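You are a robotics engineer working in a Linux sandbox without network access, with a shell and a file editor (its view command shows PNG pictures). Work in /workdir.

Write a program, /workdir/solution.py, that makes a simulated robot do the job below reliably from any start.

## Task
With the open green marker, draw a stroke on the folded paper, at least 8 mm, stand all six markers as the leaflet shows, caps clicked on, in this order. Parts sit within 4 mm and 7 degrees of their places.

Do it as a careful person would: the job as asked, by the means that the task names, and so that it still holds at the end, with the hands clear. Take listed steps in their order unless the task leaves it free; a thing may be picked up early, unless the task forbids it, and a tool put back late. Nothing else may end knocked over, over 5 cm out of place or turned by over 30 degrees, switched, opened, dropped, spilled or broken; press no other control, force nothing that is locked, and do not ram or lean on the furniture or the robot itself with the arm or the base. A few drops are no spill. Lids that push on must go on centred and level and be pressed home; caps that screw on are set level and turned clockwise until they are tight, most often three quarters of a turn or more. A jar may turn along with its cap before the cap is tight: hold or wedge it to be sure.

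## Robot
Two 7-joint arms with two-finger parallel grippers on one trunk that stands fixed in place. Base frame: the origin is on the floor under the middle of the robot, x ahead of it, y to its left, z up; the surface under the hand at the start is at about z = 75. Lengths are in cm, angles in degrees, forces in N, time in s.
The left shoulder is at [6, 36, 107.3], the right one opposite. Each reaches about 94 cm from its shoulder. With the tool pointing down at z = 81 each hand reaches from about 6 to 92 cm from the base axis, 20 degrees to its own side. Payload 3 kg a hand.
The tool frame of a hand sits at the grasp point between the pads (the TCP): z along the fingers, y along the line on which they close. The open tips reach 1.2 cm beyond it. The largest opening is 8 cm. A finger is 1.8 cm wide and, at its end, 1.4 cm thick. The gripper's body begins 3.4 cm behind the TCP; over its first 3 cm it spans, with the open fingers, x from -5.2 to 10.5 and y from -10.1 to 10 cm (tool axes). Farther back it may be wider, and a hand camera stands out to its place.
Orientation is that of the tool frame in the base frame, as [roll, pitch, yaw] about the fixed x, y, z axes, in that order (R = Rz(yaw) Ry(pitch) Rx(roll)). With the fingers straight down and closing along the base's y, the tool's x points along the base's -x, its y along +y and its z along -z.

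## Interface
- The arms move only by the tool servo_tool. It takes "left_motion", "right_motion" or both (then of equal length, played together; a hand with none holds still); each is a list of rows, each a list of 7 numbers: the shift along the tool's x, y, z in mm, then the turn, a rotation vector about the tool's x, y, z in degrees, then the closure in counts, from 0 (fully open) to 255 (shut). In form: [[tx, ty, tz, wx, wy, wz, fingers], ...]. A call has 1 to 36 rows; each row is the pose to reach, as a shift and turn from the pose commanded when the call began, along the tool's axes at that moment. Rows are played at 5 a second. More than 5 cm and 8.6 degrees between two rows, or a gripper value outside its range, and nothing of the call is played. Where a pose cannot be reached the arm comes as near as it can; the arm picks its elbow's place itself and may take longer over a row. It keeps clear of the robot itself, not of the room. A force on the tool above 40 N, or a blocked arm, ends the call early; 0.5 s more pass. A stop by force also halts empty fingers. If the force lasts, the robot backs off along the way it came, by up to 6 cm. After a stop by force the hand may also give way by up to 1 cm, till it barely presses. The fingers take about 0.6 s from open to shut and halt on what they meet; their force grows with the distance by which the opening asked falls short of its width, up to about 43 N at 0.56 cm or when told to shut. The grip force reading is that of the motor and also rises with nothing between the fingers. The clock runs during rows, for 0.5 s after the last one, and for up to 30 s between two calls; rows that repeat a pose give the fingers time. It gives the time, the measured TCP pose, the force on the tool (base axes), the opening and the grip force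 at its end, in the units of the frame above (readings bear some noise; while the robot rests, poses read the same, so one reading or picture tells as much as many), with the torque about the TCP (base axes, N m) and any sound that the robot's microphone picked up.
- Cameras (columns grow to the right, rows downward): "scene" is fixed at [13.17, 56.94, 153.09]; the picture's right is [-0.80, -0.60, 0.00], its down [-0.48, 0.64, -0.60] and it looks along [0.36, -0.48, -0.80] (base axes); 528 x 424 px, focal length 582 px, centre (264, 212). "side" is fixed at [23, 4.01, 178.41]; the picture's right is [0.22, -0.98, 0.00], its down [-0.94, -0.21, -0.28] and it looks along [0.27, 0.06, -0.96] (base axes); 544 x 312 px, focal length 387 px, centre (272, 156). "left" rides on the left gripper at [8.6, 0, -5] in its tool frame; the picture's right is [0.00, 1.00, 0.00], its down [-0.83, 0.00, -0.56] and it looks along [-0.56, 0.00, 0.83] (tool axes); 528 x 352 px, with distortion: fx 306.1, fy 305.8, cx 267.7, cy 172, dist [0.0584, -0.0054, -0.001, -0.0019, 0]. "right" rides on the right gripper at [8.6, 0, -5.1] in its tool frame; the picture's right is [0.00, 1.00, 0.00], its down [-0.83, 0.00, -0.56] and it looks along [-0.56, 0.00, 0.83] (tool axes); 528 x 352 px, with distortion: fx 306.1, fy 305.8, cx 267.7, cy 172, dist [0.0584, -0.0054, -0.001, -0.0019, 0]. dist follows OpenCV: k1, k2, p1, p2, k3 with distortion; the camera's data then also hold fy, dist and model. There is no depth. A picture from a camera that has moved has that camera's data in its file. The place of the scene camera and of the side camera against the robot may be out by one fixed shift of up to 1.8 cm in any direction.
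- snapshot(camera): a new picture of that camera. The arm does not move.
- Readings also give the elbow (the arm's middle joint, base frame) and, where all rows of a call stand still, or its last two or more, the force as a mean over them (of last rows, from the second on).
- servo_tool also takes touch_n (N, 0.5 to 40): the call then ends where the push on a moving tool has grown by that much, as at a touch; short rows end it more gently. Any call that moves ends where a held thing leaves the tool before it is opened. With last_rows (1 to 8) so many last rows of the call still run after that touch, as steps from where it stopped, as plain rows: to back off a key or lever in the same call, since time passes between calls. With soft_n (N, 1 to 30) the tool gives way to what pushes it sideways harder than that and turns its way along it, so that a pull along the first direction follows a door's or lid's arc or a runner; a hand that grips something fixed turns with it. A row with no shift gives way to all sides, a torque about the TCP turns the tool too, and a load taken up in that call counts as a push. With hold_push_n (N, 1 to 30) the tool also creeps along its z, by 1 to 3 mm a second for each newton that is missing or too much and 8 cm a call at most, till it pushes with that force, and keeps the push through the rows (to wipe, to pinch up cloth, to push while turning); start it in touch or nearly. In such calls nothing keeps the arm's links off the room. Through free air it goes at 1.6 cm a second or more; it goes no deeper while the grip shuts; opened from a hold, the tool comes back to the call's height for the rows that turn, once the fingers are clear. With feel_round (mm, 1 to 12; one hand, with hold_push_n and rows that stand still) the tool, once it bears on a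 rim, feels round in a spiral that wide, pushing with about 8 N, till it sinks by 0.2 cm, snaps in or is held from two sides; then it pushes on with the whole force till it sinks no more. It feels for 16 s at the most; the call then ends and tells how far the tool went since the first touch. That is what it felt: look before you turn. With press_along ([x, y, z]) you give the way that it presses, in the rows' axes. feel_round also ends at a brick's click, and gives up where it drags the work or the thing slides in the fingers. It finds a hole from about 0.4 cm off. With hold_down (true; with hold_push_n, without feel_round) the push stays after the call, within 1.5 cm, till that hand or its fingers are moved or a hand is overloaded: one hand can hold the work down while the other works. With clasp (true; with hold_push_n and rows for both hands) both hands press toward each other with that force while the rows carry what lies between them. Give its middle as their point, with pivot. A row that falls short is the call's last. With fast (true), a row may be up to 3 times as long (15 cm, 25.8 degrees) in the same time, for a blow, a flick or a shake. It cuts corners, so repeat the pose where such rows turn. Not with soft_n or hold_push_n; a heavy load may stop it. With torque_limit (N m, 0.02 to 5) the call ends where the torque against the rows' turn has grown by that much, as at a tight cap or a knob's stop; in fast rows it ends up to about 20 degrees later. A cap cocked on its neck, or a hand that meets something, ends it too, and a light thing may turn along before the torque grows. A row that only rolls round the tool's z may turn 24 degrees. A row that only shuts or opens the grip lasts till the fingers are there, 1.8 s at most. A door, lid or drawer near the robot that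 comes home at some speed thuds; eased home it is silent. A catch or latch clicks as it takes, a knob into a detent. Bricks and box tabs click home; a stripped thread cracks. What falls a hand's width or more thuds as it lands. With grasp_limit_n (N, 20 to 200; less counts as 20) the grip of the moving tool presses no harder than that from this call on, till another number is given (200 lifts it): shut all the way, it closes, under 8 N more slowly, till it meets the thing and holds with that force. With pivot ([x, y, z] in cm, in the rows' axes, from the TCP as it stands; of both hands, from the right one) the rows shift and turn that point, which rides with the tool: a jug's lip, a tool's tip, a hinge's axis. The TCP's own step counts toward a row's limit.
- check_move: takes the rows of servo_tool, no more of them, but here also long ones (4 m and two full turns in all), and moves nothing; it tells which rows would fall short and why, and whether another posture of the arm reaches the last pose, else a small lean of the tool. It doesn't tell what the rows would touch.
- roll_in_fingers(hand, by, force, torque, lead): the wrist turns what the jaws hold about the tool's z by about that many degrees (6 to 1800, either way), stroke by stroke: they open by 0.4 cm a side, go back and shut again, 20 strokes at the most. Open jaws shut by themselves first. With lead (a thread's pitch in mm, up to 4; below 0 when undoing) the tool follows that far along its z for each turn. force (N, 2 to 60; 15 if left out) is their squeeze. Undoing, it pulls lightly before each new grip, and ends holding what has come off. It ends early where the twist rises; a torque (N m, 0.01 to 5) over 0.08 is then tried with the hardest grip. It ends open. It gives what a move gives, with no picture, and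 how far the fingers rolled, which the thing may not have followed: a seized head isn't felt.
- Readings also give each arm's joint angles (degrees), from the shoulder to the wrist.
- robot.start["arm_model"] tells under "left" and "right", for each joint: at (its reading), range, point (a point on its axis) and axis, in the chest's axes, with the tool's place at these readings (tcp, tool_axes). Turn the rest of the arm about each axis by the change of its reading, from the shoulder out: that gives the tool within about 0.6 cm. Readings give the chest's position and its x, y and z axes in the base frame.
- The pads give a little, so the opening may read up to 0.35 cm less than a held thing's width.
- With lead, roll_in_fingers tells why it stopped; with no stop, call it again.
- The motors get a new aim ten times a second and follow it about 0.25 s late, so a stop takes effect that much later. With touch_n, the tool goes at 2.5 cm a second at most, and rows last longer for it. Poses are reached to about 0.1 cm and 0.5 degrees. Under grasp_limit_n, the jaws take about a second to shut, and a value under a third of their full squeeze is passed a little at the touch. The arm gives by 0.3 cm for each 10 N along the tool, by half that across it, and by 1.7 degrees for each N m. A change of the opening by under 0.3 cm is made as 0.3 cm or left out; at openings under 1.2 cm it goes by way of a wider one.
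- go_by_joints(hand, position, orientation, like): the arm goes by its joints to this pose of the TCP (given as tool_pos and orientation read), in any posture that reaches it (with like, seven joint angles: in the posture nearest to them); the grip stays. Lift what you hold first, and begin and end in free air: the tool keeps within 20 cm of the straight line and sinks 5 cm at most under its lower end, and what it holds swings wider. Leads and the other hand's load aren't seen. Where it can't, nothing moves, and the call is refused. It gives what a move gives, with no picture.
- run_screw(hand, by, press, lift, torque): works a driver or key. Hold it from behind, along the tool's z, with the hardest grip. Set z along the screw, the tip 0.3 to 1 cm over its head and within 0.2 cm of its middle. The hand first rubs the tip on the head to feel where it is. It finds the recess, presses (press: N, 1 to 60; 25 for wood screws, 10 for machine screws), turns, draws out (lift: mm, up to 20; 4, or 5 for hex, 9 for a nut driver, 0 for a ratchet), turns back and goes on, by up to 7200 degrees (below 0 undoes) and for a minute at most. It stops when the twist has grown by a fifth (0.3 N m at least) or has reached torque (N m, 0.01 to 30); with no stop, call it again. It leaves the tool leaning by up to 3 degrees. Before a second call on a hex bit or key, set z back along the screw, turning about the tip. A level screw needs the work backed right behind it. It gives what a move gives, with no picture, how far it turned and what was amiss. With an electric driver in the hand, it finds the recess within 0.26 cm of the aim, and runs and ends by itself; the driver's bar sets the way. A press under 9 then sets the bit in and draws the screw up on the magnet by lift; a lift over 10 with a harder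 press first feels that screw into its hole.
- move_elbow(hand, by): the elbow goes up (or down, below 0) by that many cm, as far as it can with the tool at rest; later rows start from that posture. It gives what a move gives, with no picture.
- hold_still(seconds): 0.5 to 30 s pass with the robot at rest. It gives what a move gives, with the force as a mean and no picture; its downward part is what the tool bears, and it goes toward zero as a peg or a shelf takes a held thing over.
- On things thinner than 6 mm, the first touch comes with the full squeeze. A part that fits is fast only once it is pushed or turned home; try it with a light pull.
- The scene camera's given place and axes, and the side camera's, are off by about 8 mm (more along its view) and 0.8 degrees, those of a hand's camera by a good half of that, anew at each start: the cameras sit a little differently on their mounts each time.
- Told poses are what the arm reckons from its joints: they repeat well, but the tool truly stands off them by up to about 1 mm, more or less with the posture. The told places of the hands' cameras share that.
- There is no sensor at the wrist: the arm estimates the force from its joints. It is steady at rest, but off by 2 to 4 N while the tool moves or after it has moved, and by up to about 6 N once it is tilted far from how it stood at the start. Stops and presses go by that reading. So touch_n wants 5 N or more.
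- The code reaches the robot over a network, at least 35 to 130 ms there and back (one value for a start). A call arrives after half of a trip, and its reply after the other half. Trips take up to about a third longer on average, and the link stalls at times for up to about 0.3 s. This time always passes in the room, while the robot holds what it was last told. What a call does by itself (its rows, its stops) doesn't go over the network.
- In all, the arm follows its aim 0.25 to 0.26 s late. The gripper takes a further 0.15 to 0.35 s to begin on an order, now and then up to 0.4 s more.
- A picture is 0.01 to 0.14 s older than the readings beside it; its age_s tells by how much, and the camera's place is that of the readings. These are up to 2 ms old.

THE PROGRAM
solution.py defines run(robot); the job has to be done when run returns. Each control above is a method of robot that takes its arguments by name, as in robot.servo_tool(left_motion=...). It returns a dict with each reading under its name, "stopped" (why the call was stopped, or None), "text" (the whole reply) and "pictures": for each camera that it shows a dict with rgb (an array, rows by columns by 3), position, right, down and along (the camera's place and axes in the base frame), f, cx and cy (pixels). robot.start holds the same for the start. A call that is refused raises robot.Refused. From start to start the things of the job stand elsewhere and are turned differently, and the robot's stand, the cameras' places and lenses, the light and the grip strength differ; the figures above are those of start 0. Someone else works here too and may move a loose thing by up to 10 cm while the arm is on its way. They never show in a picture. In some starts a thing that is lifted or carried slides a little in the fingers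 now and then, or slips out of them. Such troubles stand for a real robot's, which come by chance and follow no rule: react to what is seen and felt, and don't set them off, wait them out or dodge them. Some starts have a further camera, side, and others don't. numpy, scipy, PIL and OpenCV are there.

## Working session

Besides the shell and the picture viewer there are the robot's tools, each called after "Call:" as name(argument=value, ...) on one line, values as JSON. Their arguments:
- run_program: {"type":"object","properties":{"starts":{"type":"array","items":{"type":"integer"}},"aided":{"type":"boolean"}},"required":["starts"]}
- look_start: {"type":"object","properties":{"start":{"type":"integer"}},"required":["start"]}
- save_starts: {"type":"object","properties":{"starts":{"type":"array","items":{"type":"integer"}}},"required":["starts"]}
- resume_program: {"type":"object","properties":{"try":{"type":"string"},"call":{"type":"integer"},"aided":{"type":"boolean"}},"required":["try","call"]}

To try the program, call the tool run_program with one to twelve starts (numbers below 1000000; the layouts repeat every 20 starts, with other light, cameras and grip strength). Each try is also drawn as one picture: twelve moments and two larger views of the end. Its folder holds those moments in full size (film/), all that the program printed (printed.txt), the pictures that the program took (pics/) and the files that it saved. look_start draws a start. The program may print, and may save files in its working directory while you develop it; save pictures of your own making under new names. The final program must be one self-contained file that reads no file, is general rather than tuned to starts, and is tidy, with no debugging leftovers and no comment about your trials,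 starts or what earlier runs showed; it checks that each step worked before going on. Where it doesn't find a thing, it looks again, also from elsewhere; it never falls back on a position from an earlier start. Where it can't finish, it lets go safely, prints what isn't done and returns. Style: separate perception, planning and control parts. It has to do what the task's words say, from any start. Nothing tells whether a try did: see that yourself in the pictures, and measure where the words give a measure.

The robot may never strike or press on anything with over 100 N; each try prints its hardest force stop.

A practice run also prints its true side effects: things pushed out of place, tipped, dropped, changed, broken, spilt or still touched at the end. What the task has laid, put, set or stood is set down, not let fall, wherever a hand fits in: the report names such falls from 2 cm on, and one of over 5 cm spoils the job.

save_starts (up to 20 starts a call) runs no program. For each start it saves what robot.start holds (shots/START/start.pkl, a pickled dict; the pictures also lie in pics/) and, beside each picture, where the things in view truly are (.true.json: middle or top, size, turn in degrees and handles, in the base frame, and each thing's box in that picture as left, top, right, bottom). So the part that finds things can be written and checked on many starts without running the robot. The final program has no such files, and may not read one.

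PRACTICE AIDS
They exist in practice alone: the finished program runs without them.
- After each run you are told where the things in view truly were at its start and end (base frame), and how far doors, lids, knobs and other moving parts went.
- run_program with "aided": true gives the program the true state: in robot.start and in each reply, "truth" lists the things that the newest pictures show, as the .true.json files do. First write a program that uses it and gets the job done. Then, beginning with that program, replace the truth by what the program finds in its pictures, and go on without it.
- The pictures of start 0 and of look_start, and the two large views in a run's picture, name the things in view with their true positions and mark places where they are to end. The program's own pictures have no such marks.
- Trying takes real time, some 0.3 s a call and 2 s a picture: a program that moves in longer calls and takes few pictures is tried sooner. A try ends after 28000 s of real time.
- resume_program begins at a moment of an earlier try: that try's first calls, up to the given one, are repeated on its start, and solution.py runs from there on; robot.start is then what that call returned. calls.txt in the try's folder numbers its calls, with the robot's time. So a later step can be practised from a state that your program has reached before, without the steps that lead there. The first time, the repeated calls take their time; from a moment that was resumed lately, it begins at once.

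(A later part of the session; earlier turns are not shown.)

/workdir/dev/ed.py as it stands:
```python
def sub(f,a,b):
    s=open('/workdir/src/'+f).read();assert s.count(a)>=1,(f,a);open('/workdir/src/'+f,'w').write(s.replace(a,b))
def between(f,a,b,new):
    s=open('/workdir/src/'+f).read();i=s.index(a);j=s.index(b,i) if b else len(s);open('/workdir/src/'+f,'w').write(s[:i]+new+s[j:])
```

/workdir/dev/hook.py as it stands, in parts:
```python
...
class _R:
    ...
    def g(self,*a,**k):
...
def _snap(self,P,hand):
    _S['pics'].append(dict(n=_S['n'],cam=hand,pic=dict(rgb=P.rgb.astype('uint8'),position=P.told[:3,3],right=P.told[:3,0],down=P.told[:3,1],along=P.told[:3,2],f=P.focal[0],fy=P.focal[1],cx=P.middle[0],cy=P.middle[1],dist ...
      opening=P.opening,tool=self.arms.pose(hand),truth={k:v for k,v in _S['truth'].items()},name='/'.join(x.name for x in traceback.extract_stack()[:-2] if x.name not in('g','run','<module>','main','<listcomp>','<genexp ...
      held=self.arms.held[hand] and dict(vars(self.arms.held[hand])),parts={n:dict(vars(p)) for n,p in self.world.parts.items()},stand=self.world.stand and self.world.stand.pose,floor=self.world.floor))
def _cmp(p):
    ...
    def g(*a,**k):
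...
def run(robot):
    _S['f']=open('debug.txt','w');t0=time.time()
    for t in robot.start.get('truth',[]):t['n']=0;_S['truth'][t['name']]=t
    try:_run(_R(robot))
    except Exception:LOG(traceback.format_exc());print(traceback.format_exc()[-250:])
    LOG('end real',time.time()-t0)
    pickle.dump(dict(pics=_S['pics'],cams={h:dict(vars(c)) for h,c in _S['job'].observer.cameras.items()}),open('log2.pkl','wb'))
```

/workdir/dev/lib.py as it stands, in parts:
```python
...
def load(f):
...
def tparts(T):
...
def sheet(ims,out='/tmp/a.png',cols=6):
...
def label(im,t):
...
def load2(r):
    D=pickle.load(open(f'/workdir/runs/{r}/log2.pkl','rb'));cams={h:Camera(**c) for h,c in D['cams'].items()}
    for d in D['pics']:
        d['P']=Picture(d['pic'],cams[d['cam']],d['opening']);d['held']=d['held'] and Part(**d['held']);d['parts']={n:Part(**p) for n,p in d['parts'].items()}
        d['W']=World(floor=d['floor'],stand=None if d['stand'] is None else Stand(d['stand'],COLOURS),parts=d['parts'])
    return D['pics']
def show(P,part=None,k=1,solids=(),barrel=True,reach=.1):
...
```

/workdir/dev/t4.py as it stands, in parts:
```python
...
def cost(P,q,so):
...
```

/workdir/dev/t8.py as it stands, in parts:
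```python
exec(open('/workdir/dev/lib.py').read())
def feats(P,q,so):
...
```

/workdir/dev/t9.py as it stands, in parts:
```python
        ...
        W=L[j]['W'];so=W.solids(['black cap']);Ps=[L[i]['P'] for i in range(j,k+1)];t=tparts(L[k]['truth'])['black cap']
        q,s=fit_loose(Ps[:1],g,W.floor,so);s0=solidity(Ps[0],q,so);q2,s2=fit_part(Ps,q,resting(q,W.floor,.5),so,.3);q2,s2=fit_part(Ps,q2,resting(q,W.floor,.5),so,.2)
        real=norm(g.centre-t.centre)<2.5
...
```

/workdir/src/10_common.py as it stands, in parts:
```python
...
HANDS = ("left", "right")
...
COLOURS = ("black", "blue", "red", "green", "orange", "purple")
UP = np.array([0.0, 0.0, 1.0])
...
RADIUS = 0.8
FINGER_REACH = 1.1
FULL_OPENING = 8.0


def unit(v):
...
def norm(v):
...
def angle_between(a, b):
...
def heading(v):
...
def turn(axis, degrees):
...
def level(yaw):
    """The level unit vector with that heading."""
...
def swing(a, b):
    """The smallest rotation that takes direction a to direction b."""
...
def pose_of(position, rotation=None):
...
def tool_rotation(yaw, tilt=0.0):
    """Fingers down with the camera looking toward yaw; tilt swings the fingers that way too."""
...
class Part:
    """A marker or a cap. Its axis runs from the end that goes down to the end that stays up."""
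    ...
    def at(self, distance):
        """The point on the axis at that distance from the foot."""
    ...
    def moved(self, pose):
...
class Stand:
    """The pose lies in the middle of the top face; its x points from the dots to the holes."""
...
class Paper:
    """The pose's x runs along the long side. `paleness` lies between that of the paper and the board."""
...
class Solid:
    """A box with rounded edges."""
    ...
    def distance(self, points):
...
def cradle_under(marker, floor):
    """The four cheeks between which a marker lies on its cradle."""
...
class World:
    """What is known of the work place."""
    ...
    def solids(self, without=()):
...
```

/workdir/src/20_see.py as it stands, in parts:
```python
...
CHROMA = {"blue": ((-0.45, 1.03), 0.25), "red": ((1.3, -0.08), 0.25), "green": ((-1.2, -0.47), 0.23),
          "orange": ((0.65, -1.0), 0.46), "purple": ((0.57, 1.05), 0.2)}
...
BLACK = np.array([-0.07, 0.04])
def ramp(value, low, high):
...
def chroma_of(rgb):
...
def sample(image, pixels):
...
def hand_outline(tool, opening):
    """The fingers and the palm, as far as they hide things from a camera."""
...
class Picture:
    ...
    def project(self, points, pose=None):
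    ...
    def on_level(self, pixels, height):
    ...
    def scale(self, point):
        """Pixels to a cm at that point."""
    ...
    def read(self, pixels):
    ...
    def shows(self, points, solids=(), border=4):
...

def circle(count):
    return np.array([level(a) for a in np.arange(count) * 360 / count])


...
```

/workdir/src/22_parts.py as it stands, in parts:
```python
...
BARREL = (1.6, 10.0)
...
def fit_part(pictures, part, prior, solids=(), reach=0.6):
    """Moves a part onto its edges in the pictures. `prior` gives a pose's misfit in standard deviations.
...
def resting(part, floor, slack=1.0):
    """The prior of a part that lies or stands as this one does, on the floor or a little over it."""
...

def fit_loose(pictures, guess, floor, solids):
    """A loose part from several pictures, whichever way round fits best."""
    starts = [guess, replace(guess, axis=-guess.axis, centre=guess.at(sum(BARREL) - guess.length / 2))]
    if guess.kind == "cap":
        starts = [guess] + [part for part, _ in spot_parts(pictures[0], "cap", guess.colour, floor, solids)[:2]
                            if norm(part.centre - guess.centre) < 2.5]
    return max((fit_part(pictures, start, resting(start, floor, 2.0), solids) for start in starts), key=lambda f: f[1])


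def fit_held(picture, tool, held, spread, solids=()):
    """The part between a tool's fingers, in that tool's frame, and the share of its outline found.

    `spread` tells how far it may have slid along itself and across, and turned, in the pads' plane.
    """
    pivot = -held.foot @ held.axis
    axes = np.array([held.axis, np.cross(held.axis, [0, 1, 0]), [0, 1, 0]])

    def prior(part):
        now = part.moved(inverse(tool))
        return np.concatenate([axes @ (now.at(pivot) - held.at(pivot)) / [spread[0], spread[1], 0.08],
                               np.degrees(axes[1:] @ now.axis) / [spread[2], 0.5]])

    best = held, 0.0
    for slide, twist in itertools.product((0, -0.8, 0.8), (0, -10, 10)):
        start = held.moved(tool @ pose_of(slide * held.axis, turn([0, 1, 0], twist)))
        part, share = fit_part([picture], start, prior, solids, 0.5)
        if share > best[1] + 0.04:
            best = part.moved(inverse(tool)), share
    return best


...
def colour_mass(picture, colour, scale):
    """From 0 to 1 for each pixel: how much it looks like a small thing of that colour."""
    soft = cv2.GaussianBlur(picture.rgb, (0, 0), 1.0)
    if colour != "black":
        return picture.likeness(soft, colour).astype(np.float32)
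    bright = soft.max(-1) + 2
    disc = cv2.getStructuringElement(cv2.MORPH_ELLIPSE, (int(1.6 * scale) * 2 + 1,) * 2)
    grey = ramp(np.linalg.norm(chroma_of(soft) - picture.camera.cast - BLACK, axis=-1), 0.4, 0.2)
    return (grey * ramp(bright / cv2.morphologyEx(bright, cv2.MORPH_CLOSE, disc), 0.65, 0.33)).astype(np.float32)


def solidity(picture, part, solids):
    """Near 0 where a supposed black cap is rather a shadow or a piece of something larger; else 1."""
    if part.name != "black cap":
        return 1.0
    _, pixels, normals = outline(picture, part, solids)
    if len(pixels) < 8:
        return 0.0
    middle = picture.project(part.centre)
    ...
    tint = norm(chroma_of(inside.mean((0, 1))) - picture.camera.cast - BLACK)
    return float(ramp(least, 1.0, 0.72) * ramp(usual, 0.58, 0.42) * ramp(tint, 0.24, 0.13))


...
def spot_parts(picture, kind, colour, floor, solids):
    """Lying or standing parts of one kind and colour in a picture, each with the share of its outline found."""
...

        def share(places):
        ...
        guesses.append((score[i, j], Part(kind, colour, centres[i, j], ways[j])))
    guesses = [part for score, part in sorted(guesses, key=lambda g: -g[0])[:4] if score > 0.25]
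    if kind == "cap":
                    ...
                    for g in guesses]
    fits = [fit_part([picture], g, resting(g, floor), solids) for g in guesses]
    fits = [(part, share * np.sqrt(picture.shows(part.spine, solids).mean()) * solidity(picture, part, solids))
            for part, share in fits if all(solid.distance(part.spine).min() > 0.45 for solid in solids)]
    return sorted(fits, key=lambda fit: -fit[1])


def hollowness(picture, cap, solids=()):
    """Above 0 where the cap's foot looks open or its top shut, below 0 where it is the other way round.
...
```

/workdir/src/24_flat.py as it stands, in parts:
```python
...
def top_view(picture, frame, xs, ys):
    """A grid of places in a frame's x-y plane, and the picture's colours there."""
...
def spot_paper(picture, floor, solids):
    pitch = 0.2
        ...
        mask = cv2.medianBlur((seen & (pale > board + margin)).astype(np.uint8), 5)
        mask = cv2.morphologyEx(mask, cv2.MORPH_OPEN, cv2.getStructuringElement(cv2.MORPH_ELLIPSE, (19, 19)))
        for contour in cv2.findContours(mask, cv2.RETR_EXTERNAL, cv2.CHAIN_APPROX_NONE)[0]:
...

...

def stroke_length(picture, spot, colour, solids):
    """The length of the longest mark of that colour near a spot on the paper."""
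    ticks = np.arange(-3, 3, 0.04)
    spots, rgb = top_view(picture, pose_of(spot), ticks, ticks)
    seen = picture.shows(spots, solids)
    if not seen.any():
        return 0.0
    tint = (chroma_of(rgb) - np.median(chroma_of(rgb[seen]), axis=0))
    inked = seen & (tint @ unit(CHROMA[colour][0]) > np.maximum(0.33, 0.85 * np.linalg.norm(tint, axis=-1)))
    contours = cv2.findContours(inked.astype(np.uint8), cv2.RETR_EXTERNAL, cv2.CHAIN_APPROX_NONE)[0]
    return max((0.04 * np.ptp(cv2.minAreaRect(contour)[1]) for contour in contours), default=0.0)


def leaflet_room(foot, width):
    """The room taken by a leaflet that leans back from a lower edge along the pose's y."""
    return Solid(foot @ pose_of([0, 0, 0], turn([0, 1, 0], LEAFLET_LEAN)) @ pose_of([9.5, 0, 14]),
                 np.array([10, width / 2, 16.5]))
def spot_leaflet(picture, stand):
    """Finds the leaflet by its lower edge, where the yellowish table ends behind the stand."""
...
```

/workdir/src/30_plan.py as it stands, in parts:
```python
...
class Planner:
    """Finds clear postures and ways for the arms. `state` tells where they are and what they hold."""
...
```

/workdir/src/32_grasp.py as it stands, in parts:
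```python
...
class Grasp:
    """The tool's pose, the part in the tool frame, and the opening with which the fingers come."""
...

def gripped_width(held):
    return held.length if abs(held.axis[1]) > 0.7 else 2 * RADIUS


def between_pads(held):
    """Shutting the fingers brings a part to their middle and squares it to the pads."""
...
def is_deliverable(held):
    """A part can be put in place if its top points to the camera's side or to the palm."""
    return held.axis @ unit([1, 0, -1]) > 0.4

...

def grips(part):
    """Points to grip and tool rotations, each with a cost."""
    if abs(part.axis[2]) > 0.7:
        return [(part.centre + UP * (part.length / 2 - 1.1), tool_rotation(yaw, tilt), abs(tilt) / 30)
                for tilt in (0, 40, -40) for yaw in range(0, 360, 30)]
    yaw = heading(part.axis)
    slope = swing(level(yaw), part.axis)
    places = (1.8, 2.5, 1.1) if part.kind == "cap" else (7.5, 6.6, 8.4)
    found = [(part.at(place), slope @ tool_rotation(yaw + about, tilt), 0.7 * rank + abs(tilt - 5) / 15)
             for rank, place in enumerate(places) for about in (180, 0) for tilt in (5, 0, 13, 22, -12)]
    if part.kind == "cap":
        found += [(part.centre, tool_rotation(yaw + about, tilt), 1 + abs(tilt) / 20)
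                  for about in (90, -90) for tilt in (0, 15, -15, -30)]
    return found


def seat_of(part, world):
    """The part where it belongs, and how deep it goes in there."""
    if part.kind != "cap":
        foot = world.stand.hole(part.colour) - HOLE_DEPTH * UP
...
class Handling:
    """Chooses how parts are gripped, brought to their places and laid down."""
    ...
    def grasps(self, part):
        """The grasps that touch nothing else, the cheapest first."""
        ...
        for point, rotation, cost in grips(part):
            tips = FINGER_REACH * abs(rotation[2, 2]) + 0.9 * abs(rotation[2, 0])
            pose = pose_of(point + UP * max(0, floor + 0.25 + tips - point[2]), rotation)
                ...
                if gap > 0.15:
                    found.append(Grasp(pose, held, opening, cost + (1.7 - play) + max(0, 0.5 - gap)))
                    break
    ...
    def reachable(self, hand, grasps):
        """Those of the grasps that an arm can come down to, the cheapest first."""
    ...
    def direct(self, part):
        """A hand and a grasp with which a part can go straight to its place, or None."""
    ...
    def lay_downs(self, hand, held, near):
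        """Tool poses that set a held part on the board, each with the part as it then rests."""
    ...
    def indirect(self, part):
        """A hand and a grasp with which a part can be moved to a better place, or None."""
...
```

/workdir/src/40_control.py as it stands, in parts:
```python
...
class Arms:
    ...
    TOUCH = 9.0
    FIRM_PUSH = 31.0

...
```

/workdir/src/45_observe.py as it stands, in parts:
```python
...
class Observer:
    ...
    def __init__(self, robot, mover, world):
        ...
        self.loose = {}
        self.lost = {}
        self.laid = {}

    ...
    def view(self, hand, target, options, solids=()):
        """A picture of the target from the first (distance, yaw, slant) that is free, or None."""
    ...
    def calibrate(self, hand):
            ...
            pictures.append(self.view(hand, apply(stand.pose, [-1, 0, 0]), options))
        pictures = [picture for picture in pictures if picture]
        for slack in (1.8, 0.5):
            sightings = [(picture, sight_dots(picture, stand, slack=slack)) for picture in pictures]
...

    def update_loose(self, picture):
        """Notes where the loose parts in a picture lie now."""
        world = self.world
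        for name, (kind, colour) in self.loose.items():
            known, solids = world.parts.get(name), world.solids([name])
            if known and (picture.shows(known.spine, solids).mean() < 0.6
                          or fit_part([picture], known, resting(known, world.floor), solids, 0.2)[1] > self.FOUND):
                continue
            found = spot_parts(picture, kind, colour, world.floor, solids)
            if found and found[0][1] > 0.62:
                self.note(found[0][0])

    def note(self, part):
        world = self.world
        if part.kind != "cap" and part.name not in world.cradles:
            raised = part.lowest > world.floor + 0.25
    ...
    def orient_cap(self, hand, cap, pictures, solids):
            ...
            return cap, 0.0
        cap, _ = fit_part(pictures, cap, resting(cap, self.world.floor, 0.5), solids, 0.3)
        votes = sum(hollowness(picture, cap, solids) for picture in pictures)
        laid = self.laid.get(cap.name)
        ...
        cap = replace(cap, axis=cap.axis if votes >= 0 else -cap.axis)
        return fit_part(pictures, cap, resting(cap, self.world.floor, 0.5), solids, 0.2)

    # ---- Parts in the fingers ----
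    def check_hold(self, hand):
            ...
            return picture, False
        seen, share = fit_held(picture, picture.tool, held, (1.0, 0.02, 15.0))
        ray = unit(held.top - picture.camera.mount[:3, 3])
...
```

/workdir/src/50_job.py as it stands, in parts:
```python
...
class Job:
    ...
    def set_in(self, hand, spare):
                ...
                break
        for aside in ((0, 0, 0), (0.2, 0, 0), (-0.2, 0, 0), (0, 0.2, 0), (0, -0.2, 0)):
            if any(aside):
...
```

View /tmp/b.png

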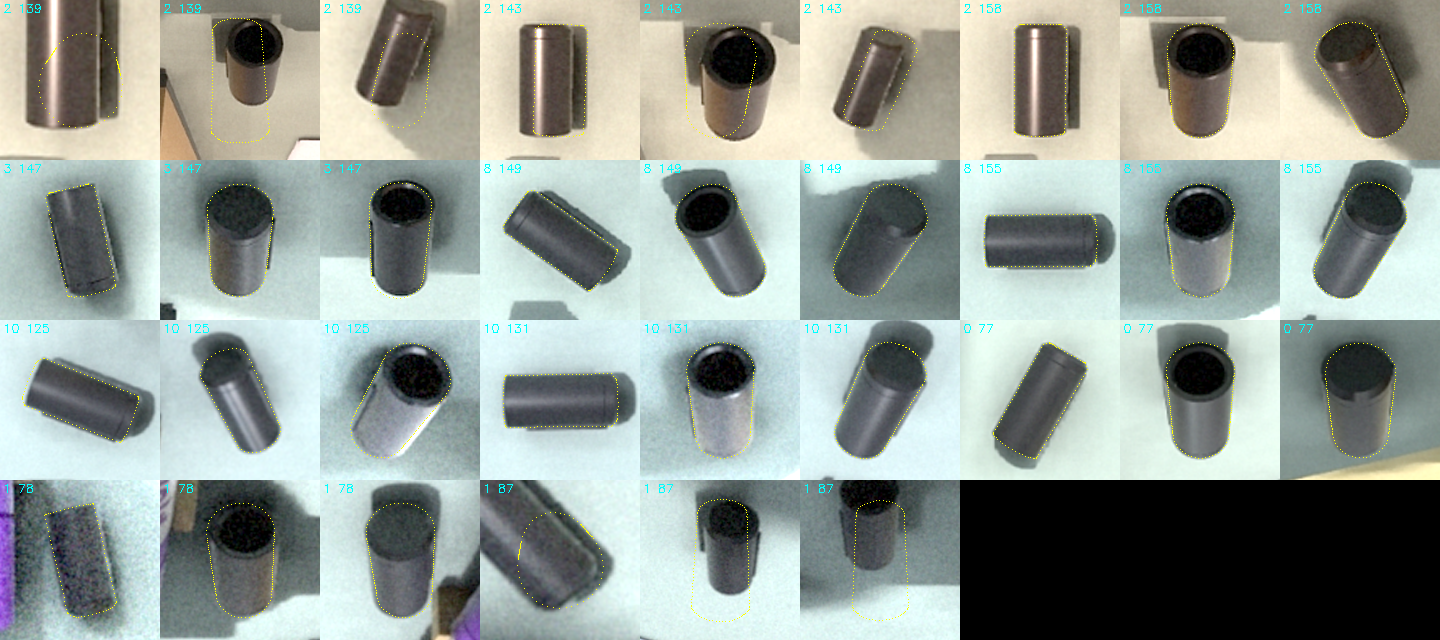

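```bash
cd /workdir && python3 - <<'E'
exec(open('dev/lib.py').read())
for r,k in(('009_start2',126),('009_start8',78)):
    L=load2(r);d=L[k];P=d['P'];W=d['W'];so=W.solids(['black cap']);t=tparts(d['truth'])['black cap']
    print(t,W.parts.get('black cap'),fit_part([P],t,resting(t,W.floor),so)[1],min(s.distance(t.spine).min() for s in so),P.project(t.centre))
    sc=P.scale(P.on_level(P.middle,76.7)[0]);m=colour_mass(P,'black',sc);print(sc,P.scale(t.centre),sample(m,P.project(t.spine)))
    print([(q.centre,q.axis,round(s,2)) for q,s in spot_parts(P,'cap','black',W.floor,so)])
    if k==126:sheet([show(P),np.repeat((m*255).astype('uint8')[...,None],3,2)],cols=2)
E
```

```text
Part(kind='cap', colour='black', centre=array([ 51.3, -20.1,  76.7]), axis=array([0., 1., 0.])) Part(kind='cap', colour='black', centre=array([65.78, -4.42, 76.67]), axis=array([1.  , 0.07, 0.  ])) 0.8333333333333334 3.321063752179925 [136.51  52.19]
7.418603592086995 8.326722372114087 [0.35 0.22 0.16 0.14 0.15 0.33]
[(array([63.68, -1.04, 77.6 ]), array([ 0.01, -0.04,  1.  ]), np.float64(0.3)), (array([63.55, -1.79, 76.78]), array([ 0.73,  0.69, -0.  ]), np.float64(0.09)), (array([63.14,  3.53, 76.68]), array([0., 1., 0.]), np.float64(0.0)), (array([ 62.74, -10.62,  76.74]), array([ 0.01,  1.  , -0.  ]), np.float64(0.0)), (array([62.8 , -4.72, 76.72]), array([-0.05,  1.  , -0.  ]), np.float64(0.0)), (array([63.01,  3.19, 77.65]), array([0.01, 0.  , 1.  ]), np.float64(0.0)), (array([ 62.34, -10.36,  77.62]), array([-0., -0.,  1.]), np.float64(0.0)), (array([63.25, -5.48, 77.59]), array([ 0.01, -0.  ,  1.  ]), np.float64(0.0))]
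Part(kind='cap', colour='black', centre=array([ 53.5, -17.1,  76.7]), axis=array([-0.81,  0.59,  0.  ])) Part(kind='cap', colour='black', centre=array([57.94, 44.03, 76.53]), axis=array([-0.01,  1.  ,  0.  ])) 0.9772727272727273 3.943869805082027 [347.88 120.06]
8.442534917553989 8.564656164943074 [0.01 0.01 0.   0.   0.   0.  ]
[(array([62.95, -1.96, 76.7 ]), array([0.02, 1.  , 0.  ]), np.float64(0.02)), (array([62.9 , -9.29, 76.69]), array([-0.01,  1.  ,  0.  ]), np.float64(0.0)), (array([62.91, -9.73, 76.65]), array([-0.01,  1.  ,  0.  ]), np.float64(0.0)), (array([62.92, -6.43, 76.71]), array([0.01, 1.  , 0.01]), np.float64(0.0)), (array([62.53, -9.91, 77.57]), array([-0.01, -0.  ,  1.  ]), np.float64(0.0)), (array([62.55, -9.82, 77.56]), array([-0.02,  0.01,  1.  ]), np.float64(0.0)), (array([62.8 , -2.8 , 77.64]), array([-0.05,  0.01,  1.  ]), np.float64(0.0)), (array([62.8 , -7.17, 77.68]), array([-0.04,  0.01,  1.  ]), np.float64(0.0))]
```

View /tmp/a.png

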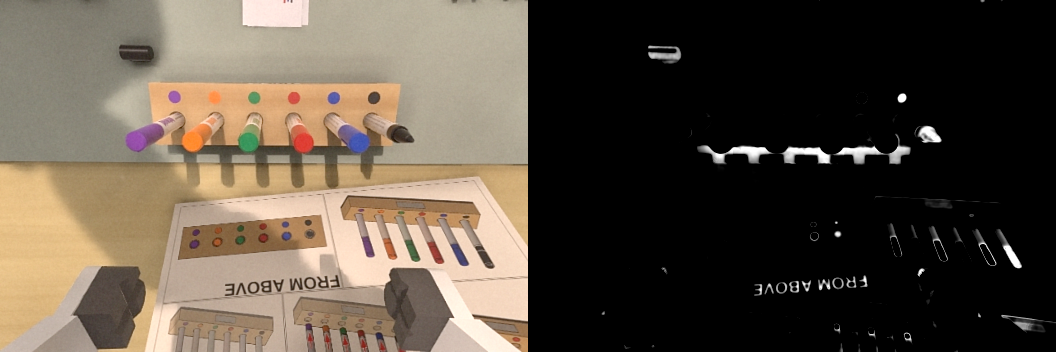

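```bash
cd /workdir && python3 - <<'E'
exec(open('dev/ed.py').read())
between('22_parts.py','''    bright = soft.max(-1) + 2''','def solidity','''    bright = cv2.morphologyEx(soft.max(-1) + 2, cv2.MORPH_OPEN, disc(0.45 * scale))
    grey = ramp(np.linalg.norm(chroma_of(soft) - picture.camera.cast - BLACK, axis=-1), 0.45, 0.25)
    return (grey * ramp(bright / cv2.morphologyEx(bright, cv2.MORPH_CLOSE, disc(1.6 * scale)), 0.7, 0.38)).astype(np.float32)


''')
sub('20_see.py','''def circle(count):''','''def disc(radius):
    return cv2.getStructuringElement(cv2.MORPH_ELLIPSE, (2 * int(radius) + 1,) * 2)


def circle(count):''')
sub('24_flat.py','cv2.getStructuringElement(cv2.MORPH_ELLIPSE, (19, 19))','disc(9)')
sub('22_parts.py','key=lambda g: -g[0])[:4] if score > 0.25]','key=lambda g: -g[0])[:9] if score > 0.25]')
sub('22_parts.py','''    fits = [fit_part([picture], g, resting(g, floor), solids) for g in guesses]
    fits = [(part, share * np.sqrt(picture.shows(part.spine, solids).mean()) * solidity(picture, part, solids))
''','''    fits = [fit_resting([picture], [g], floor, solids) for g in guesses]
    fits = [(part, share * np.sqrt(picture.shows(part.spine, solids).mean()))
''')
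between('22_parts.py','def fit_loose(','def fit_held','''def fit_resting(pictures, starts, floor, solids, slack=1.0, reach=0.6):
    """The best fit of a loose part from several starting poses, and how sure it is."""
    fits = [fit_part(pictures, start, resting(start, floor, slack), solids, reach) for start in starts]
    return max(((part, share * solidity(pictures[0], part, solids)) for part, share in fits), key=lambda fit: fit[1])


def scattered(cap):
    """Starting poses round a cap, which may have been taken together with its shadow."""
    return [cap] + [cap.moved(pose_of(0.45 * level(heading(cap.axis) + yaw))) for yaw in (0, 90, 180, 270)]


def fit_loose(pictures, guess, floor, solids):
    """A loose part from close pictures, whichever way round fits best."""
    starts = [guess, replace(guess, axis=-guess.axis, centre=guess.at(sum(BARREL) - guess.length / 2))]
    if guess.kind == "cap":
        seen = [part for part, _ in spot_parts(pictures[0], "cap", guess.colour, floor, solids)]
        starts = sum([scattered(part) for part in [guess] + seen if norm(part.centre - guess.centre) < 2.5][:3], [])
    return fit_resting(pictures, starts, floor, solids, 2.0)


''')
sub('45_observe.py','''        cap, _ = fit_part(pictures, cap, resting(cap, self.world.floor, 0.5), solids, 0.3)
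''','''        cap, _ = fit_resting(pictures, scattered(cap), self.world.floor, solids, 0.5, 0.3)
''')
sub('45_observe.py','''        return fit_part(pictures, cap, resting(cap, self.world.floor, 0.5), solids, 0.2)
''','''        return fit_resting(pictures, [cap], self.world.floor, solids, 0.5, 0.2)
''')
s=open('dev/t9.py').read().replace("q2,s2=fit_part(Ps,q,resting(q,W.floor,.5),so,.3);q2,s2=fit_part(Ps,q2,resting(q,W.floor,.5),so,.2)","q2,s2=fit_resting(Ps,scattered(q),W.floor,so,.5,.3);q2,s2=fit_resting(Ps,[replace(q2,axis=q2.axis*(1 if sum(hollowness(P,q2,so) for P in Ps)>=0 else -1))],W.floor,so,.5,.2)").replace("s*s0>.2","s>.2")
open('dev/t9.py','w').write(s)
E
R="009_start2 009_start3 009_start8 009_start10 008_start0 008_start1"; python3 dev/t8.py $R > /tmp/o8 & python3 dev/t9.py $R; wait; cat /tmp/o8
```

```text
009_start2 139 REAL 0.73*1.00 -> 0.79*1.00 [ 0.41  0.26 -0.02  0.02] [-0.03  0.02  0.09]
009_start2 143 REAL 0.78*1.00 -> 0.11*0.50 [ 0.86  0.37 -0.03  0.02] [-0.04 -0.51  1.09]
009_start2 158 REAL 0.76*1.00 -> 0.35*1.00 [ 0.54  0.3  -0.02  0.01] [0.02 0.9  1.13]
009_start3 147 REAL 0.68*1.00 -> 0.74*1.00 [ 0.46  0.35 -0.08  0.03] [-0.12  0.03  0.  ]
009_start8 149 REAL 0.70*1.00 -> 0.75*1.00 [ 0.26  0.23 -0.07  0.06] [-0.02 -0.02  0.02]
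009_start8 155 REAL 0.85*1.00 -> 0.65*1.00 [ 0.31  0.24 -0.08  0.06] [-0.    0.02 -0.01]
009_start10 125 REAL 0.85*1.00 -> 0.64*1.00 [ 0.31  0.23 -0.04  0.05] [ 0.03  0.01 -0.01]
009_start10 131 REAL 0.79*1.00 -> 0.57*1.00 [ 0.34  0.26 -0.06  0.06] [ 0.11 -0.02  0.05]
008_start0 77 REAL 0.84*1.00 -> 0.75*1.00 [ 0.26  0.24 -0.06  0.05] [-0.09  0.03  0.04]
008_start1 78 REAL 0.39*0.60 -> 0.30*0.67 [ 0.81  0.37 -0.08  0.07] [ 0.05 -0.07  0.05]
008_start1 87 REAL 0.58*1.00 -> 0.32*1.00 [ 0.72  0.22 -0.09  0.  ] [-0.38  0.87  0.9 ]
1 40
[[  0.06   0.25   0.22  -0.13  -0.02 -10.1  -21.72]
 [  0.23   0.26   0.24  -0.11  -0.    -9.96 -21.63]
 [  0.81   0.28   0.25  -0.09   0.02  -6.67 -19.96]
 [  0.91   0.3    0.26  -0.07   0.04  -4.51 -17.85]
 [  0.98   0.37   0.28  -0.05   0.05  -4.35 -16.17]
 [  1.     0.78   0.33  -0.01   0.06   1.35 -16.05]
 [  1.     0.98   0.43  -0.     0.08   1.39 -14.01]]
0 26
[[  0.39   0.39   0.25  -0.14  -0.09 -21.82 -12.33]
 [  0.41   0.39   0.27  -0.13  -0.08 -21.79  -4.79]
 [  0.49   0.43   0.3   -0.12  -0.02 -11.97  26.56]
 [  0.56   0.55   0.32  -0.09   0.01 -10.91  26.74]
 [  0.62   0.66   0.37  -0.07   0.02   4.62  26.99]
 [  0.77   0.78   0.42  -0.06   0.04   5.36  38.59]
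 [  0.82   0.8    0.45  -0.06   0.04   6.11  38.64]]
```

View /tmp/a.png

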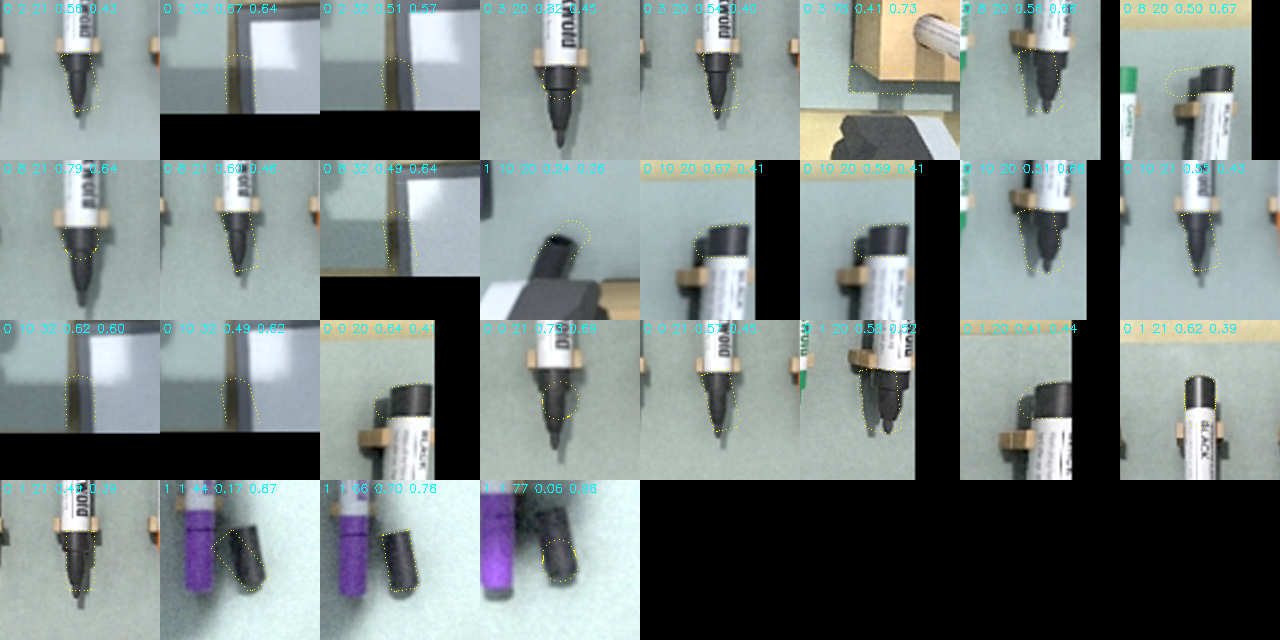

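```bash
cd /workdir && python3 - <<'E'
exec(open('dev/ed.py').read())
sub('22_parts.py','ramp(least, 1.0, 0.72)','ramp(least, 1.05, 0.8)')
between('45_observe.py','''        if guess.kind == "cap":
            pictures''','''        pictures = [picture for''','''        pictures = []
        for side in (-1, 1):
            if guess.kind == "cap":
                options = [(distance, yaw + about, side * np.sign(about) * slant)
                           for distance in (17, 23, 30) for slant in (22, 8) for about in (90 * side, -90 * side, 45, -45)]
                pictures.append(self.view(hand, guess.centre, options, solids))
            else:
                options = [(distance, about, 8) for distance in (20, 28) for about in (0, 90, 180)]
                pictures.append(self.view(hand, guess.centre + 7 * side * level(yaw + 90), options))
''') if False else None
s=open('src/45_observe.py').read()
a=s.index('''        if guess.kind == "cap":\n            pictures''');b=s.index('        pictures = [picture for picture in pictures if picture]\n        part, share')
s=s[:a]+'''        pictures = []
        for side in (-1, 1):
            if guess.kind == "cap":
                across = (yaw + 180) % 180 - 90
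                options = [(distance, across + about, side * slant) for distance in (17, 23, 30)
                           for slant in (20, 8) for about in (0, 40, -40, 180)]
                pictures.append(self.view(hand, guess.centre, options, solids))
            else:
                options = [(distance, about, 8) for distance in (20, 28) for about in (0, 90, 180)]
                pictures.append(self.view(hand, guess.centre + 7 * side * level(yaw + 90), options))
'''+s[b:]
open('src/45_observe.py','w').write(s)
between('45_observe.py','    def update_loose(','    def note(','''    def update_loose(self, picture):
        """Notes where the loose parts in a picture lie now, unless they were seen better elsewhere."""
        world = self.world
        for name, (kind, colour) in self.loose.items():
            known, solids = world.parts.get(name), world.solids([name])
            if known is None:
                self.sureness[name] = 0.0
            elif picture.shows(known.spine, solids).mean() > 0.8:
                self.sureness[name] = fit_resting([picture], [known], world.floor, solids, reach=0.2)[1]
            found = spot_parts(picture, kind, colour, world.floor, solids)
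            if found and found[0][1] > max(0.62, self.sureness[name] + 0.05):
                self.note(found[0][0])
                self.sureness[name] = found[0][1]

''')
sub('45_observe.py','''        self.lost = {}
''','''        self.sureness = {}
        self.lost = {}
''')
sub('45_observe.py','''held, (1.0, 0.02, 15.0))''','''held, (1.0, 0.02, 0.3 if held.kind == "cap" else 15.0))''')
s=open('dev/hook.py').read()
s=s.replace("floor=self.world.floor))","floor=self.world.floor,leaflet=self.world.leaflet and dict(vars(self.world.leaflet)),board=self.world.board,paper=self.world.paper and dict(vars(self.world.paper)),cradles={n:[dict(vars(x)) for x in c] for n,c in self.world.cradles.items()},joints={h:self.arms.joints(h) for h in HANDS}))")
s=s.replace("pickle.dump(dict(pics","pickle.dump(dict(start={k:v for k,v in robot.start.items() if k!='pictures'},pics")
open('dev/hook.py','w').write(s)
s=open('dev/lib.py').read()
s=s.replace("    return D['pics']","""        if 'leaflet' in d:
            W=d['W'];W.leaflet=d['leaflet'] and Solid(**d['leaflet']);W.board=d['board'];W.paper=d['paper'] and Paper(**d['paper']);W.cradles={n:[Solid(**x) for x in c] for n,c in d['cradles'].items()};d['start']=D['start']
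    return D['pics']
class St:
    held={h:None for h in HANDS}
    def __init__(s,j=None):s.j=j
    def joints(s,h):return s.j[h] if s.j else np.array([0,-10,0,125,0,60,0.])
    def opening(s,h):return 8.""")
open('dev/lib.py','w').write(s)
E
grep -m1 "inspect <red cap" runs/009_start3/debug.txt; python3 - <<'E'
exec(open('/workdir/dev/lib.py').read())
L=load2('009_start3');W=L[112]['W'];S=pickle.load(open('/workdir/shots/3/start.pkl','rb'))
W.board=W.stand.pose@pose_of([-9,0,-4.2]);W.leaflet=spot_leaflet(L[1]['P'],L[1]['W'].stand);print(W.leaflet)
W.paper=Paper(pose_of([47,-14,75.9]),0)
for col,y in zip(('green','black','orange','purple','red','blue'),(21,26.5,32,-21,-26.5,-32)):W.cradles[col]=cradle_under(Part('open',col,np.array([47.4,-14+y,77.5]),level(0)),75.9)
print({n:p.centre for n,p in W.parts.items() if p.kind=='cap'})
P=Planner(S,W,St());H=Handling(P);p=W.parts['red cap']
G=H.grasps(p);print(len(G),[(g.held.axis.round(1).tolist(),round(g.cost,1)) for g in G[:8]])
for h in HANDS:
    R=H.reachable(h,G);print(h,[(g.held.axis.round(1).tolist(),round(g.cost,1)) for g in R])
    for g in R[:1]:
        for pose,rest in itertools.islice(H.lay_downs(h,g.held,p.centre),14):print(rest.centre,heading(rest.axis),bool(H.direct(rest)))
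E
```

```text
 527  804.2 p111 inspect <red cap [66.    7.51 76.83] [0.997, -0.076, -0.006]> -> <red cap [65.89  7.5  76.77] [-0.998, 0.066, -0.005]> err [-0.01  0.    0.07] tilt 90.3/90 yaw 176/177.0
Solid(pose=array([[ 0.93, -0.21,  0.32, 90.12],
       [ 0.2 ,  0.98,  0.07,  0.89],
       [-0.33,  0.  ,  0.95, 85.24],
       [ 0.  ,  0.  ,  0.  ,  1.  ]]), half=array([10. , 24. , 16.5]), radius=0.0)
{'red cap': array([65.89,  7.5 , 76.77]), 'black cap': array([67.49, 24.55, 76.55])}
0 []
left []
right []
```

```bash
cd /workdir && python3 - <<'E'
exec(open('dev/ed.py').read())
between('32_grasp.py','def grips(','def seat_of','''def grips(part):
    """Points to grip and tool rotations, each with a cost. A cap gripped askew turns square to the pads."""
    if abs(part.axis[2]) > 0.7:
        return [(part.centre + UP * (part.length / 2 - 1.1), tool_rotation(yaw, tilt), abs(tilt) / 30)
                for tilt in (0, 40, -40) for yaw in range(0, 360, 30)]
    yaw = heading(part.axis)
    slope = swing(level(yaw), part.axis)
    places = (1.8, 2.5, 1.1) if part.kind == "cap" else (7.5, 6.6, 8.4, 10.0, 5.0, 3.0)
    found = [(part.at(place), slope @ tool_rotation(yaw + about, tilt), 0.7 * rank + abs(tilt - 5) / 15)
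             for rank, place in enumerate(places) for about in (180, 0) for tilt in (5, 0, 13, 22, -12, 35, -25)]
    if part.kind == "cap":
        found += [(part.centre, tool_rotation(yaw + about, tilt), 1 + abs(tilt) / 20)
                  for about in (90, -90) for tilt in (0, 15, -15, 30, -30)]
        found += [(part.centre, tool_rotation(yaw + about + skew, tilt), abs(skew) / 14 + abs(tilt - 5) / 15)
                  for about in (180, 0) for skew in (15, -15, 32, -32) for tilt in (5, 22, -12)]
    return found


''')
sub('32_grasp.py','''def gripped_width(held):
    return held.length if abs(held.axis[1]) > 0.7 else 2 * RADIUS
''','''def gripped_width(held):
    skew = abs(held.axis[1])
    return held.length if skew > 0.7 else (2 * RADIUS + FINGER_WIDTH * skew) / np.sqrt(1 - skew ** 2)
''')
sub('10_common.py','FINGER_REACH = 1.1\n','FINGER_REACH = 1.1\nFINGER_WIDTH = 1.8\n')
sub('32_grasp.py','0.9 * abs(rotation[2, 0])','FINGER_WIDTH / 2 * abs(rotation[2, 0])')
sub('32_grasp.py','Grasp(pose, held, opening,','Grasp(pose, between_pads(held), opening,')
sub('32_grasp.py','''    """A part can be put in place if its top points to the camera's side or to the palm."""
    return held.axis @ unit([1, 0, -1]) > 0.4''','''    """A part can be put in place if its top points to the camera's side or to the palm."""
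    return held.axis @ unit([1, 0, -1]) > 0.4''')
E
cat > dev/t10.py <<'E'
exec(open('/workdir/dev/lib.py').read())
rng=np.random.default_rng(int(sys.argv[1]));S=pickle.load(open('/workdir/shots/3/start.pkl','rb'));kind=sys.argv[2];n=[0,0,0];tt=[]
for it in range(int(sys.argv[3])):
    c=np.array([rng.choice([53,58,63,68,73]),rng.choice([-14,-9,-4,1,6]),78.])
    W=World(floor=75.9,stand=Stand(pose_of(c+UP*2.1),COLOURS),board=pose_of([c[0]-9,c[1],75.9]),paper=Paper(pose_of([c[0]-16,c[1],75.9]),0))
    col0=rng.choice(COLOURS[:5]);order=['green','orange','blue','red','black','purple']
    for col,y in zip(('green','black','orange','purple','red','blue'),(21,26.5,32,-21,-26.5,-32)):
        p=Part('capped' if col=='purple' else 'open',col,np.array([c[0]-15.6,c[1]+y,77.5]),level(0));W.cradles[p.name]=cradle_under(p,75.9)
        W.parts[p.name]=seat_of(p,W)[0] if kind=='cap' or order.index(col)<order.index(col0) else p
    W.leaflet=leaflet_room(pose_of([c[0]+rng.uniform(11,16),c[1]+9,75],turn(UP,rng.uniform(-3,12))),48)
    while 1:
        p=Part(kind,col0,np.array([c[0]+rng.uniform(-22,5),c[1]+rng.uniform(-36,36),76.7]),level(rng.uniform(0,360)))
        if min(s.distance(p.spine).min() for s in W.solids([p.name]))>1.0:break
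    W.parts[p.name]=p;H=Handling(Planner(S,W,St()));t0=time.time()
    k=0 if H.direct(p) else 1 if H.indirect(p) else 2;n[k]+=1;tt.append(time.time()-t0)
    if k==2:G=H.grasps(p);print('NONE',c[:2],col0,(p.centre-c)[:2],round(heading(p.axis)),len(G),[len(H.reachable(h,G)) for h in HANDS],'%.0fs'%tt[-1],flush=True)
print(kind,n,np.percentile(tt,[50,90,100]))
E
export OMP_NUM_THREADS=1 OPENBLAS_NUM_THREADS=1; python3 dev/t10.py 0 cap 150 > /tmp/o1 & python3 dev/t10.py 1 open 100; wait; cat /tmp/o1
```

```text
NONE [58. -9.] blue [-4.98 -9.89] -86 0 [0, 0] 0s
NONE [73. -9.] black [-6.82 -8.08] -75 0 [0, 0] 0s
NONE [58. -4.] green [-18.28  34.83] 1 0 [0, 0] 0s
open [92, 5, 3] [0.49 0.59 1.74]
NONE [ 58. -14.] red [-5.5  11.82] -122 0 [0, 0] 0s
NONE [73. -4.] green [-5.16 -8.82] -105 0 [0, 0] 0s
NONE [68. -4.] orange [ -0.88 -16.44] -156 0 [0, 0] 0s
cap [142, 5, 3] [0.48 0.55 1.12]
```

```bash
cd /workdir && python3 - <<'E'
exec(open('/workdir/dev/lib.py').read())
ims=[]
for r in('009_start2','009_start3','009_start8','009_start10'):
    L=load2(r)
    for k,d in list(enumerate(L)):
        if d['name'].endswith('draw/check_hold') and L[k-1]['name'].endswith('draw/check_hold'):
            c=np.array(d['truth']['folded paper']['centre']);t=np.arange(-4,4,.03);sp,rgb=top_view(d['P'],pose_of(c),t,t)
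            ims.append(label(np.ascontiguousarray(rgb.clip(0,255).astype('uint8')),r+' %d'%k))
sheet(ims,cols=5)
E
```

```text
(no output)
```

View /tmp/a.png

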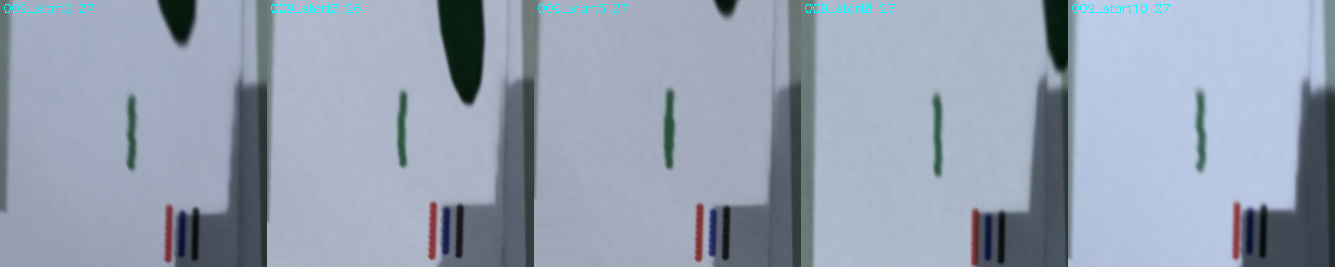

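```bash
cd /workdir && python3 - <<'E'
exec(open('dev/ed.py').read())
between('24_flat.py','def stroke_length(','def leaflet_room','''def stroke_length(picture, spot, colour, solids):
    """The length of the longest thin mark of that colour near a spot on the paper."""
    pitch = 0.04
    ticks = np.arange(-2.5, 2.5, pitch)
    spots, rgb = top_view(picture, pose_of(spot), ticks, ticks)
    seen = picture.shows(spots, solids)
    if not seen.any():
        return 0.0
    tint = chroma_of(rgb) - np.median(chroma_of(rgb[seen]), axis=0)
    inked = seen & (tint @ unit(CHROMA[colour][0]) > np.maximum(0.2, 0.7 * np.linalg.norm(tint, axis=-1)))
    contours = cv2.findContours(inked.astype(np.uint8), cv2.RETR_EXTERNAL, cv2.CHAIN_APPROX_NONE)[0]
    sizes = [pitch * np.sort(cv2.minAreaRect(contour)[1]) for contour in contours]
    return max((length - width for width, length in sizes if 0.05 < width < 0.8), default=0.0)


''')
sub('40_control.py','FIRM_PUSH = 31.0','FIRM_PUSH = 33.0')
sub('50_job.py','((0, 0, 0), (0.2, 0, 0), (-0.2, 0, 0), (0, 0.2, 0), (0, -0.2, 0))','((0, 0, 0), (-0.17, 0, 0), (0.17, 0, 0), (0, 0.17, 0), (0, -0.17, 0))')
sub('32_grasp.py','''    return held.length if skew > 0.7 else (2 * RADIUS + FINGER_WIDTH * skew) / np.sqrt(1 - skew ** 2)
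''','''    across = np.sqrt(max(0, 1 - skew ** 2))
    return held.length * skew + 2 * RADIUS * across if skew > 0.7 else (2 * RADIUS + FINGER_WIDTH * skew) / across
''')
sub('32_grasp.py','''        found += [(part.centre, tool_rotation(yaw + about, tilt), 1 + abs(tilt) / 20)
                  for about in (90, -90) for tilt in (0, 15, -15, 30, -30)]
''','''        found += [(part.centre, tool_rotation(yaw + about + skew, tilt), 1 + abs(skew) / 10 + abs(tilt) / 20)
                  for about in (90, -90) for skew in (0, 12, -12) for tilt in (0, 15, -15, 30, -30)]
''')
sub('32_grasp.py','for tilt in (5, 22, -12)]','for tilt in (5, 22, -12, 35, -25)]')
E
cat > dev/t11.py <<'E'
exec(open('/workdir/dev/lib.py').read())
def lean(p):return np.degrees(np.arctan2(-p.axis[2],p.axis[0]))
for r in sys.argv[1:]:
    L=load2(r);print(r)
    for k,d in enumerate(L):
        if d['name'].endswith('draw/check_hold'):print(' stroke %.2f'%stroke_length(d['P'],np.array(d['truth']['folded paper']['centre']),'green',[d['held'].moved(d['tool']).solid]),end='')
        if d['name'].endswith('take/check_hold'):h0=d['held']
        if d['name'].endswith('measure_hold/view'):
            o=L[k-1];own=o['P'];tool=o['tool'];W=d['W']
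            t=[t for n,t in o['truth'].items() if n.endswith(h0.name)][0]
            h,s=fit_held(d['P'],tool,h0,(1.,.5,15.),W.solids()+hand_outline(tool,o['opening']))
            h2,s2=fit_held(own,own.tool,h,(.1,.1,.05));w=h2.moved(tool)
            if h0.colour=='black' or abs(angle_between(w.axis,UP)-t['tilt'])>1 or np.abs(w.centre-t['centre'])[:2].max()>.12:print('\n  ',k,h0.name,'%.2f %.2f'%(s,s2),'lean %.1f -> %.1f'%(lean(h0),lean(h2)),'tilt %.1f/%d'%(angle_between(w.axis,UP),t['tilt']),h.moved(tool).centre-t['centre'],w.centre-t['centre'],end='')
    print()
E
export OMP_NUM_THREADS=1 OPENBLAS_NUM_THREADS=1; python3 dev/t11.py 009_start2 009_start3 > /tmp/o1 & python3 dev/t11.py 009_start8 009_start10; wait; cat /tmp/o1; dev/build.sh dev/hook.py
```

```text
009_start8
 stroke 0.00 stroke 2.12
   29 green marker 0.93 0.96 lean 4.8 -> 5.5 tilt 0.7/1 [ 0.04  0.14 -0.04] [-0.02  0.12  0.02]
   38 orange marker 0.93 0.86 lean 5.0 -> 4.5 tilt 0.4/0 [ 0.09  0.16 -0.06] [0.03 0.16 0.03]
   66 black marker 0.93 0.85 lean 5.2 -> 4.7 tilt 0.6/0 [ 0.03  0.18 -0.05] [-0.01  0.15  0.03]
   85 green cap 0.74 0.96 lean 5.2 -> 1.7 tilt 3.7/0 [-0.05  0.01 -0.1 ] [-0.06  0.01  0.04]
   95 orange cap 0.81 0.94 lean 4.8 -> 5.7 tilt 1.3/0 [-0.06  0.   -0.03] [-0.1  -0.01  0.08]
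   105 blue cap 1.00 0.92 lean 5.1 -> 5.4 tilt 0.3/0 [ 0.02  0.11 -0.08] [-0.09  0.13  0.08]
   115 red cap 0.82 0.72 lean 13.0 -> 13.4 tilt 0.6/1 [ 0.08  0.14 -0.04] [ 0.    0.12 -0.02]
   161 black cap 0.97 0.82 lean 5.0 -> 5.9 tilt 0.7/0 [-0.01 -0.01 -0.01] [-0.05 -0.01  0.12]
009_start10
 stroke 0.00 stroke 2.02
   66 black marker 0.85 0.71 lean 5.1 -> 7.4 tilt 2.4/2 [ 0.1   0.05 -0.01] [0.01 0.01 0.03]
   95 orange cap 0.84 0.95 lean 5.1 -> 6.8 tilt 2.1/1 [-0.08  0.05  0.09] [-0.07  0.03  0.24]
   105 blue cap 1.00 0.80 lean 4.7 -> 5.3 tilt 1.0/0 [0.04 0.03 0.06] [-0.05  0.04  0.13]
   137 black cap 0.86 0.79 lean 5.1 -> 7.6 tilt 29.9/32 [-0.06  0.04 -0.04] [0.08 0.02 0.04]
   140 black cap 0.89 0.79 lean 5.1 -> 6.4 tilt 31.7/33 [-0.04 -0.01 -0.  ] [ 0.03 -0.02  0.07]
   143 black cap 0.93 0.77 lean 5.1 -> 6.5 tilt 32.6/34 [-0.   -0.02 -0.02] [ 0.03 -0.02  0.06]
009_start2
 stroke 0.00 stroke 1.20
   68 black marker 0.92 0.79 lean 5.0 -> 4.7 tilt 0.1/0 [-0.05  0.04  0.05] [-0.01 -0.01  0.04]
   113 blue cap 0.96 0.95 lean 4.8 -> 4.9 tilt 0.8/1 [-0.14  0.04  0.03] [-0.14  0.02  0.08]
   123 red cap 0.83 0.78 lean 4.8 -> 4.7 tilt 0.3/1 [-0.1   0.02  0.04] [-0.12  0.    0.11]
   164 black cap 0.97 0.58 lean 0.2 -> 0.4 tilt 10.0/9 [-0.03 -0.04 -0.03] [-0.09 -0.04  0.04]
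009_start3
 stroke 0.00 stroke 0.92 stroke 1.36
   66 black marker 0.91 0.87 lean 4.8 -> 4.3 tilt 0.5/0 [-0.07  0.05 -0.03] [-0.1  -0.04 -0.01]
   95 orange cap 0.97 0.67 lean 4.9 -> 5.9 tilt 1.2/0 [-0.05  0.03 -0.03] [-0.05  0.01  0.06]
   153 black cap 0.81 0.51 lean 5.4 -> 6.3 tilt 1.1/1 [-0.01 -0.   -0.03] [-0.05 -0.03  0.01]
2066 solution.py
```

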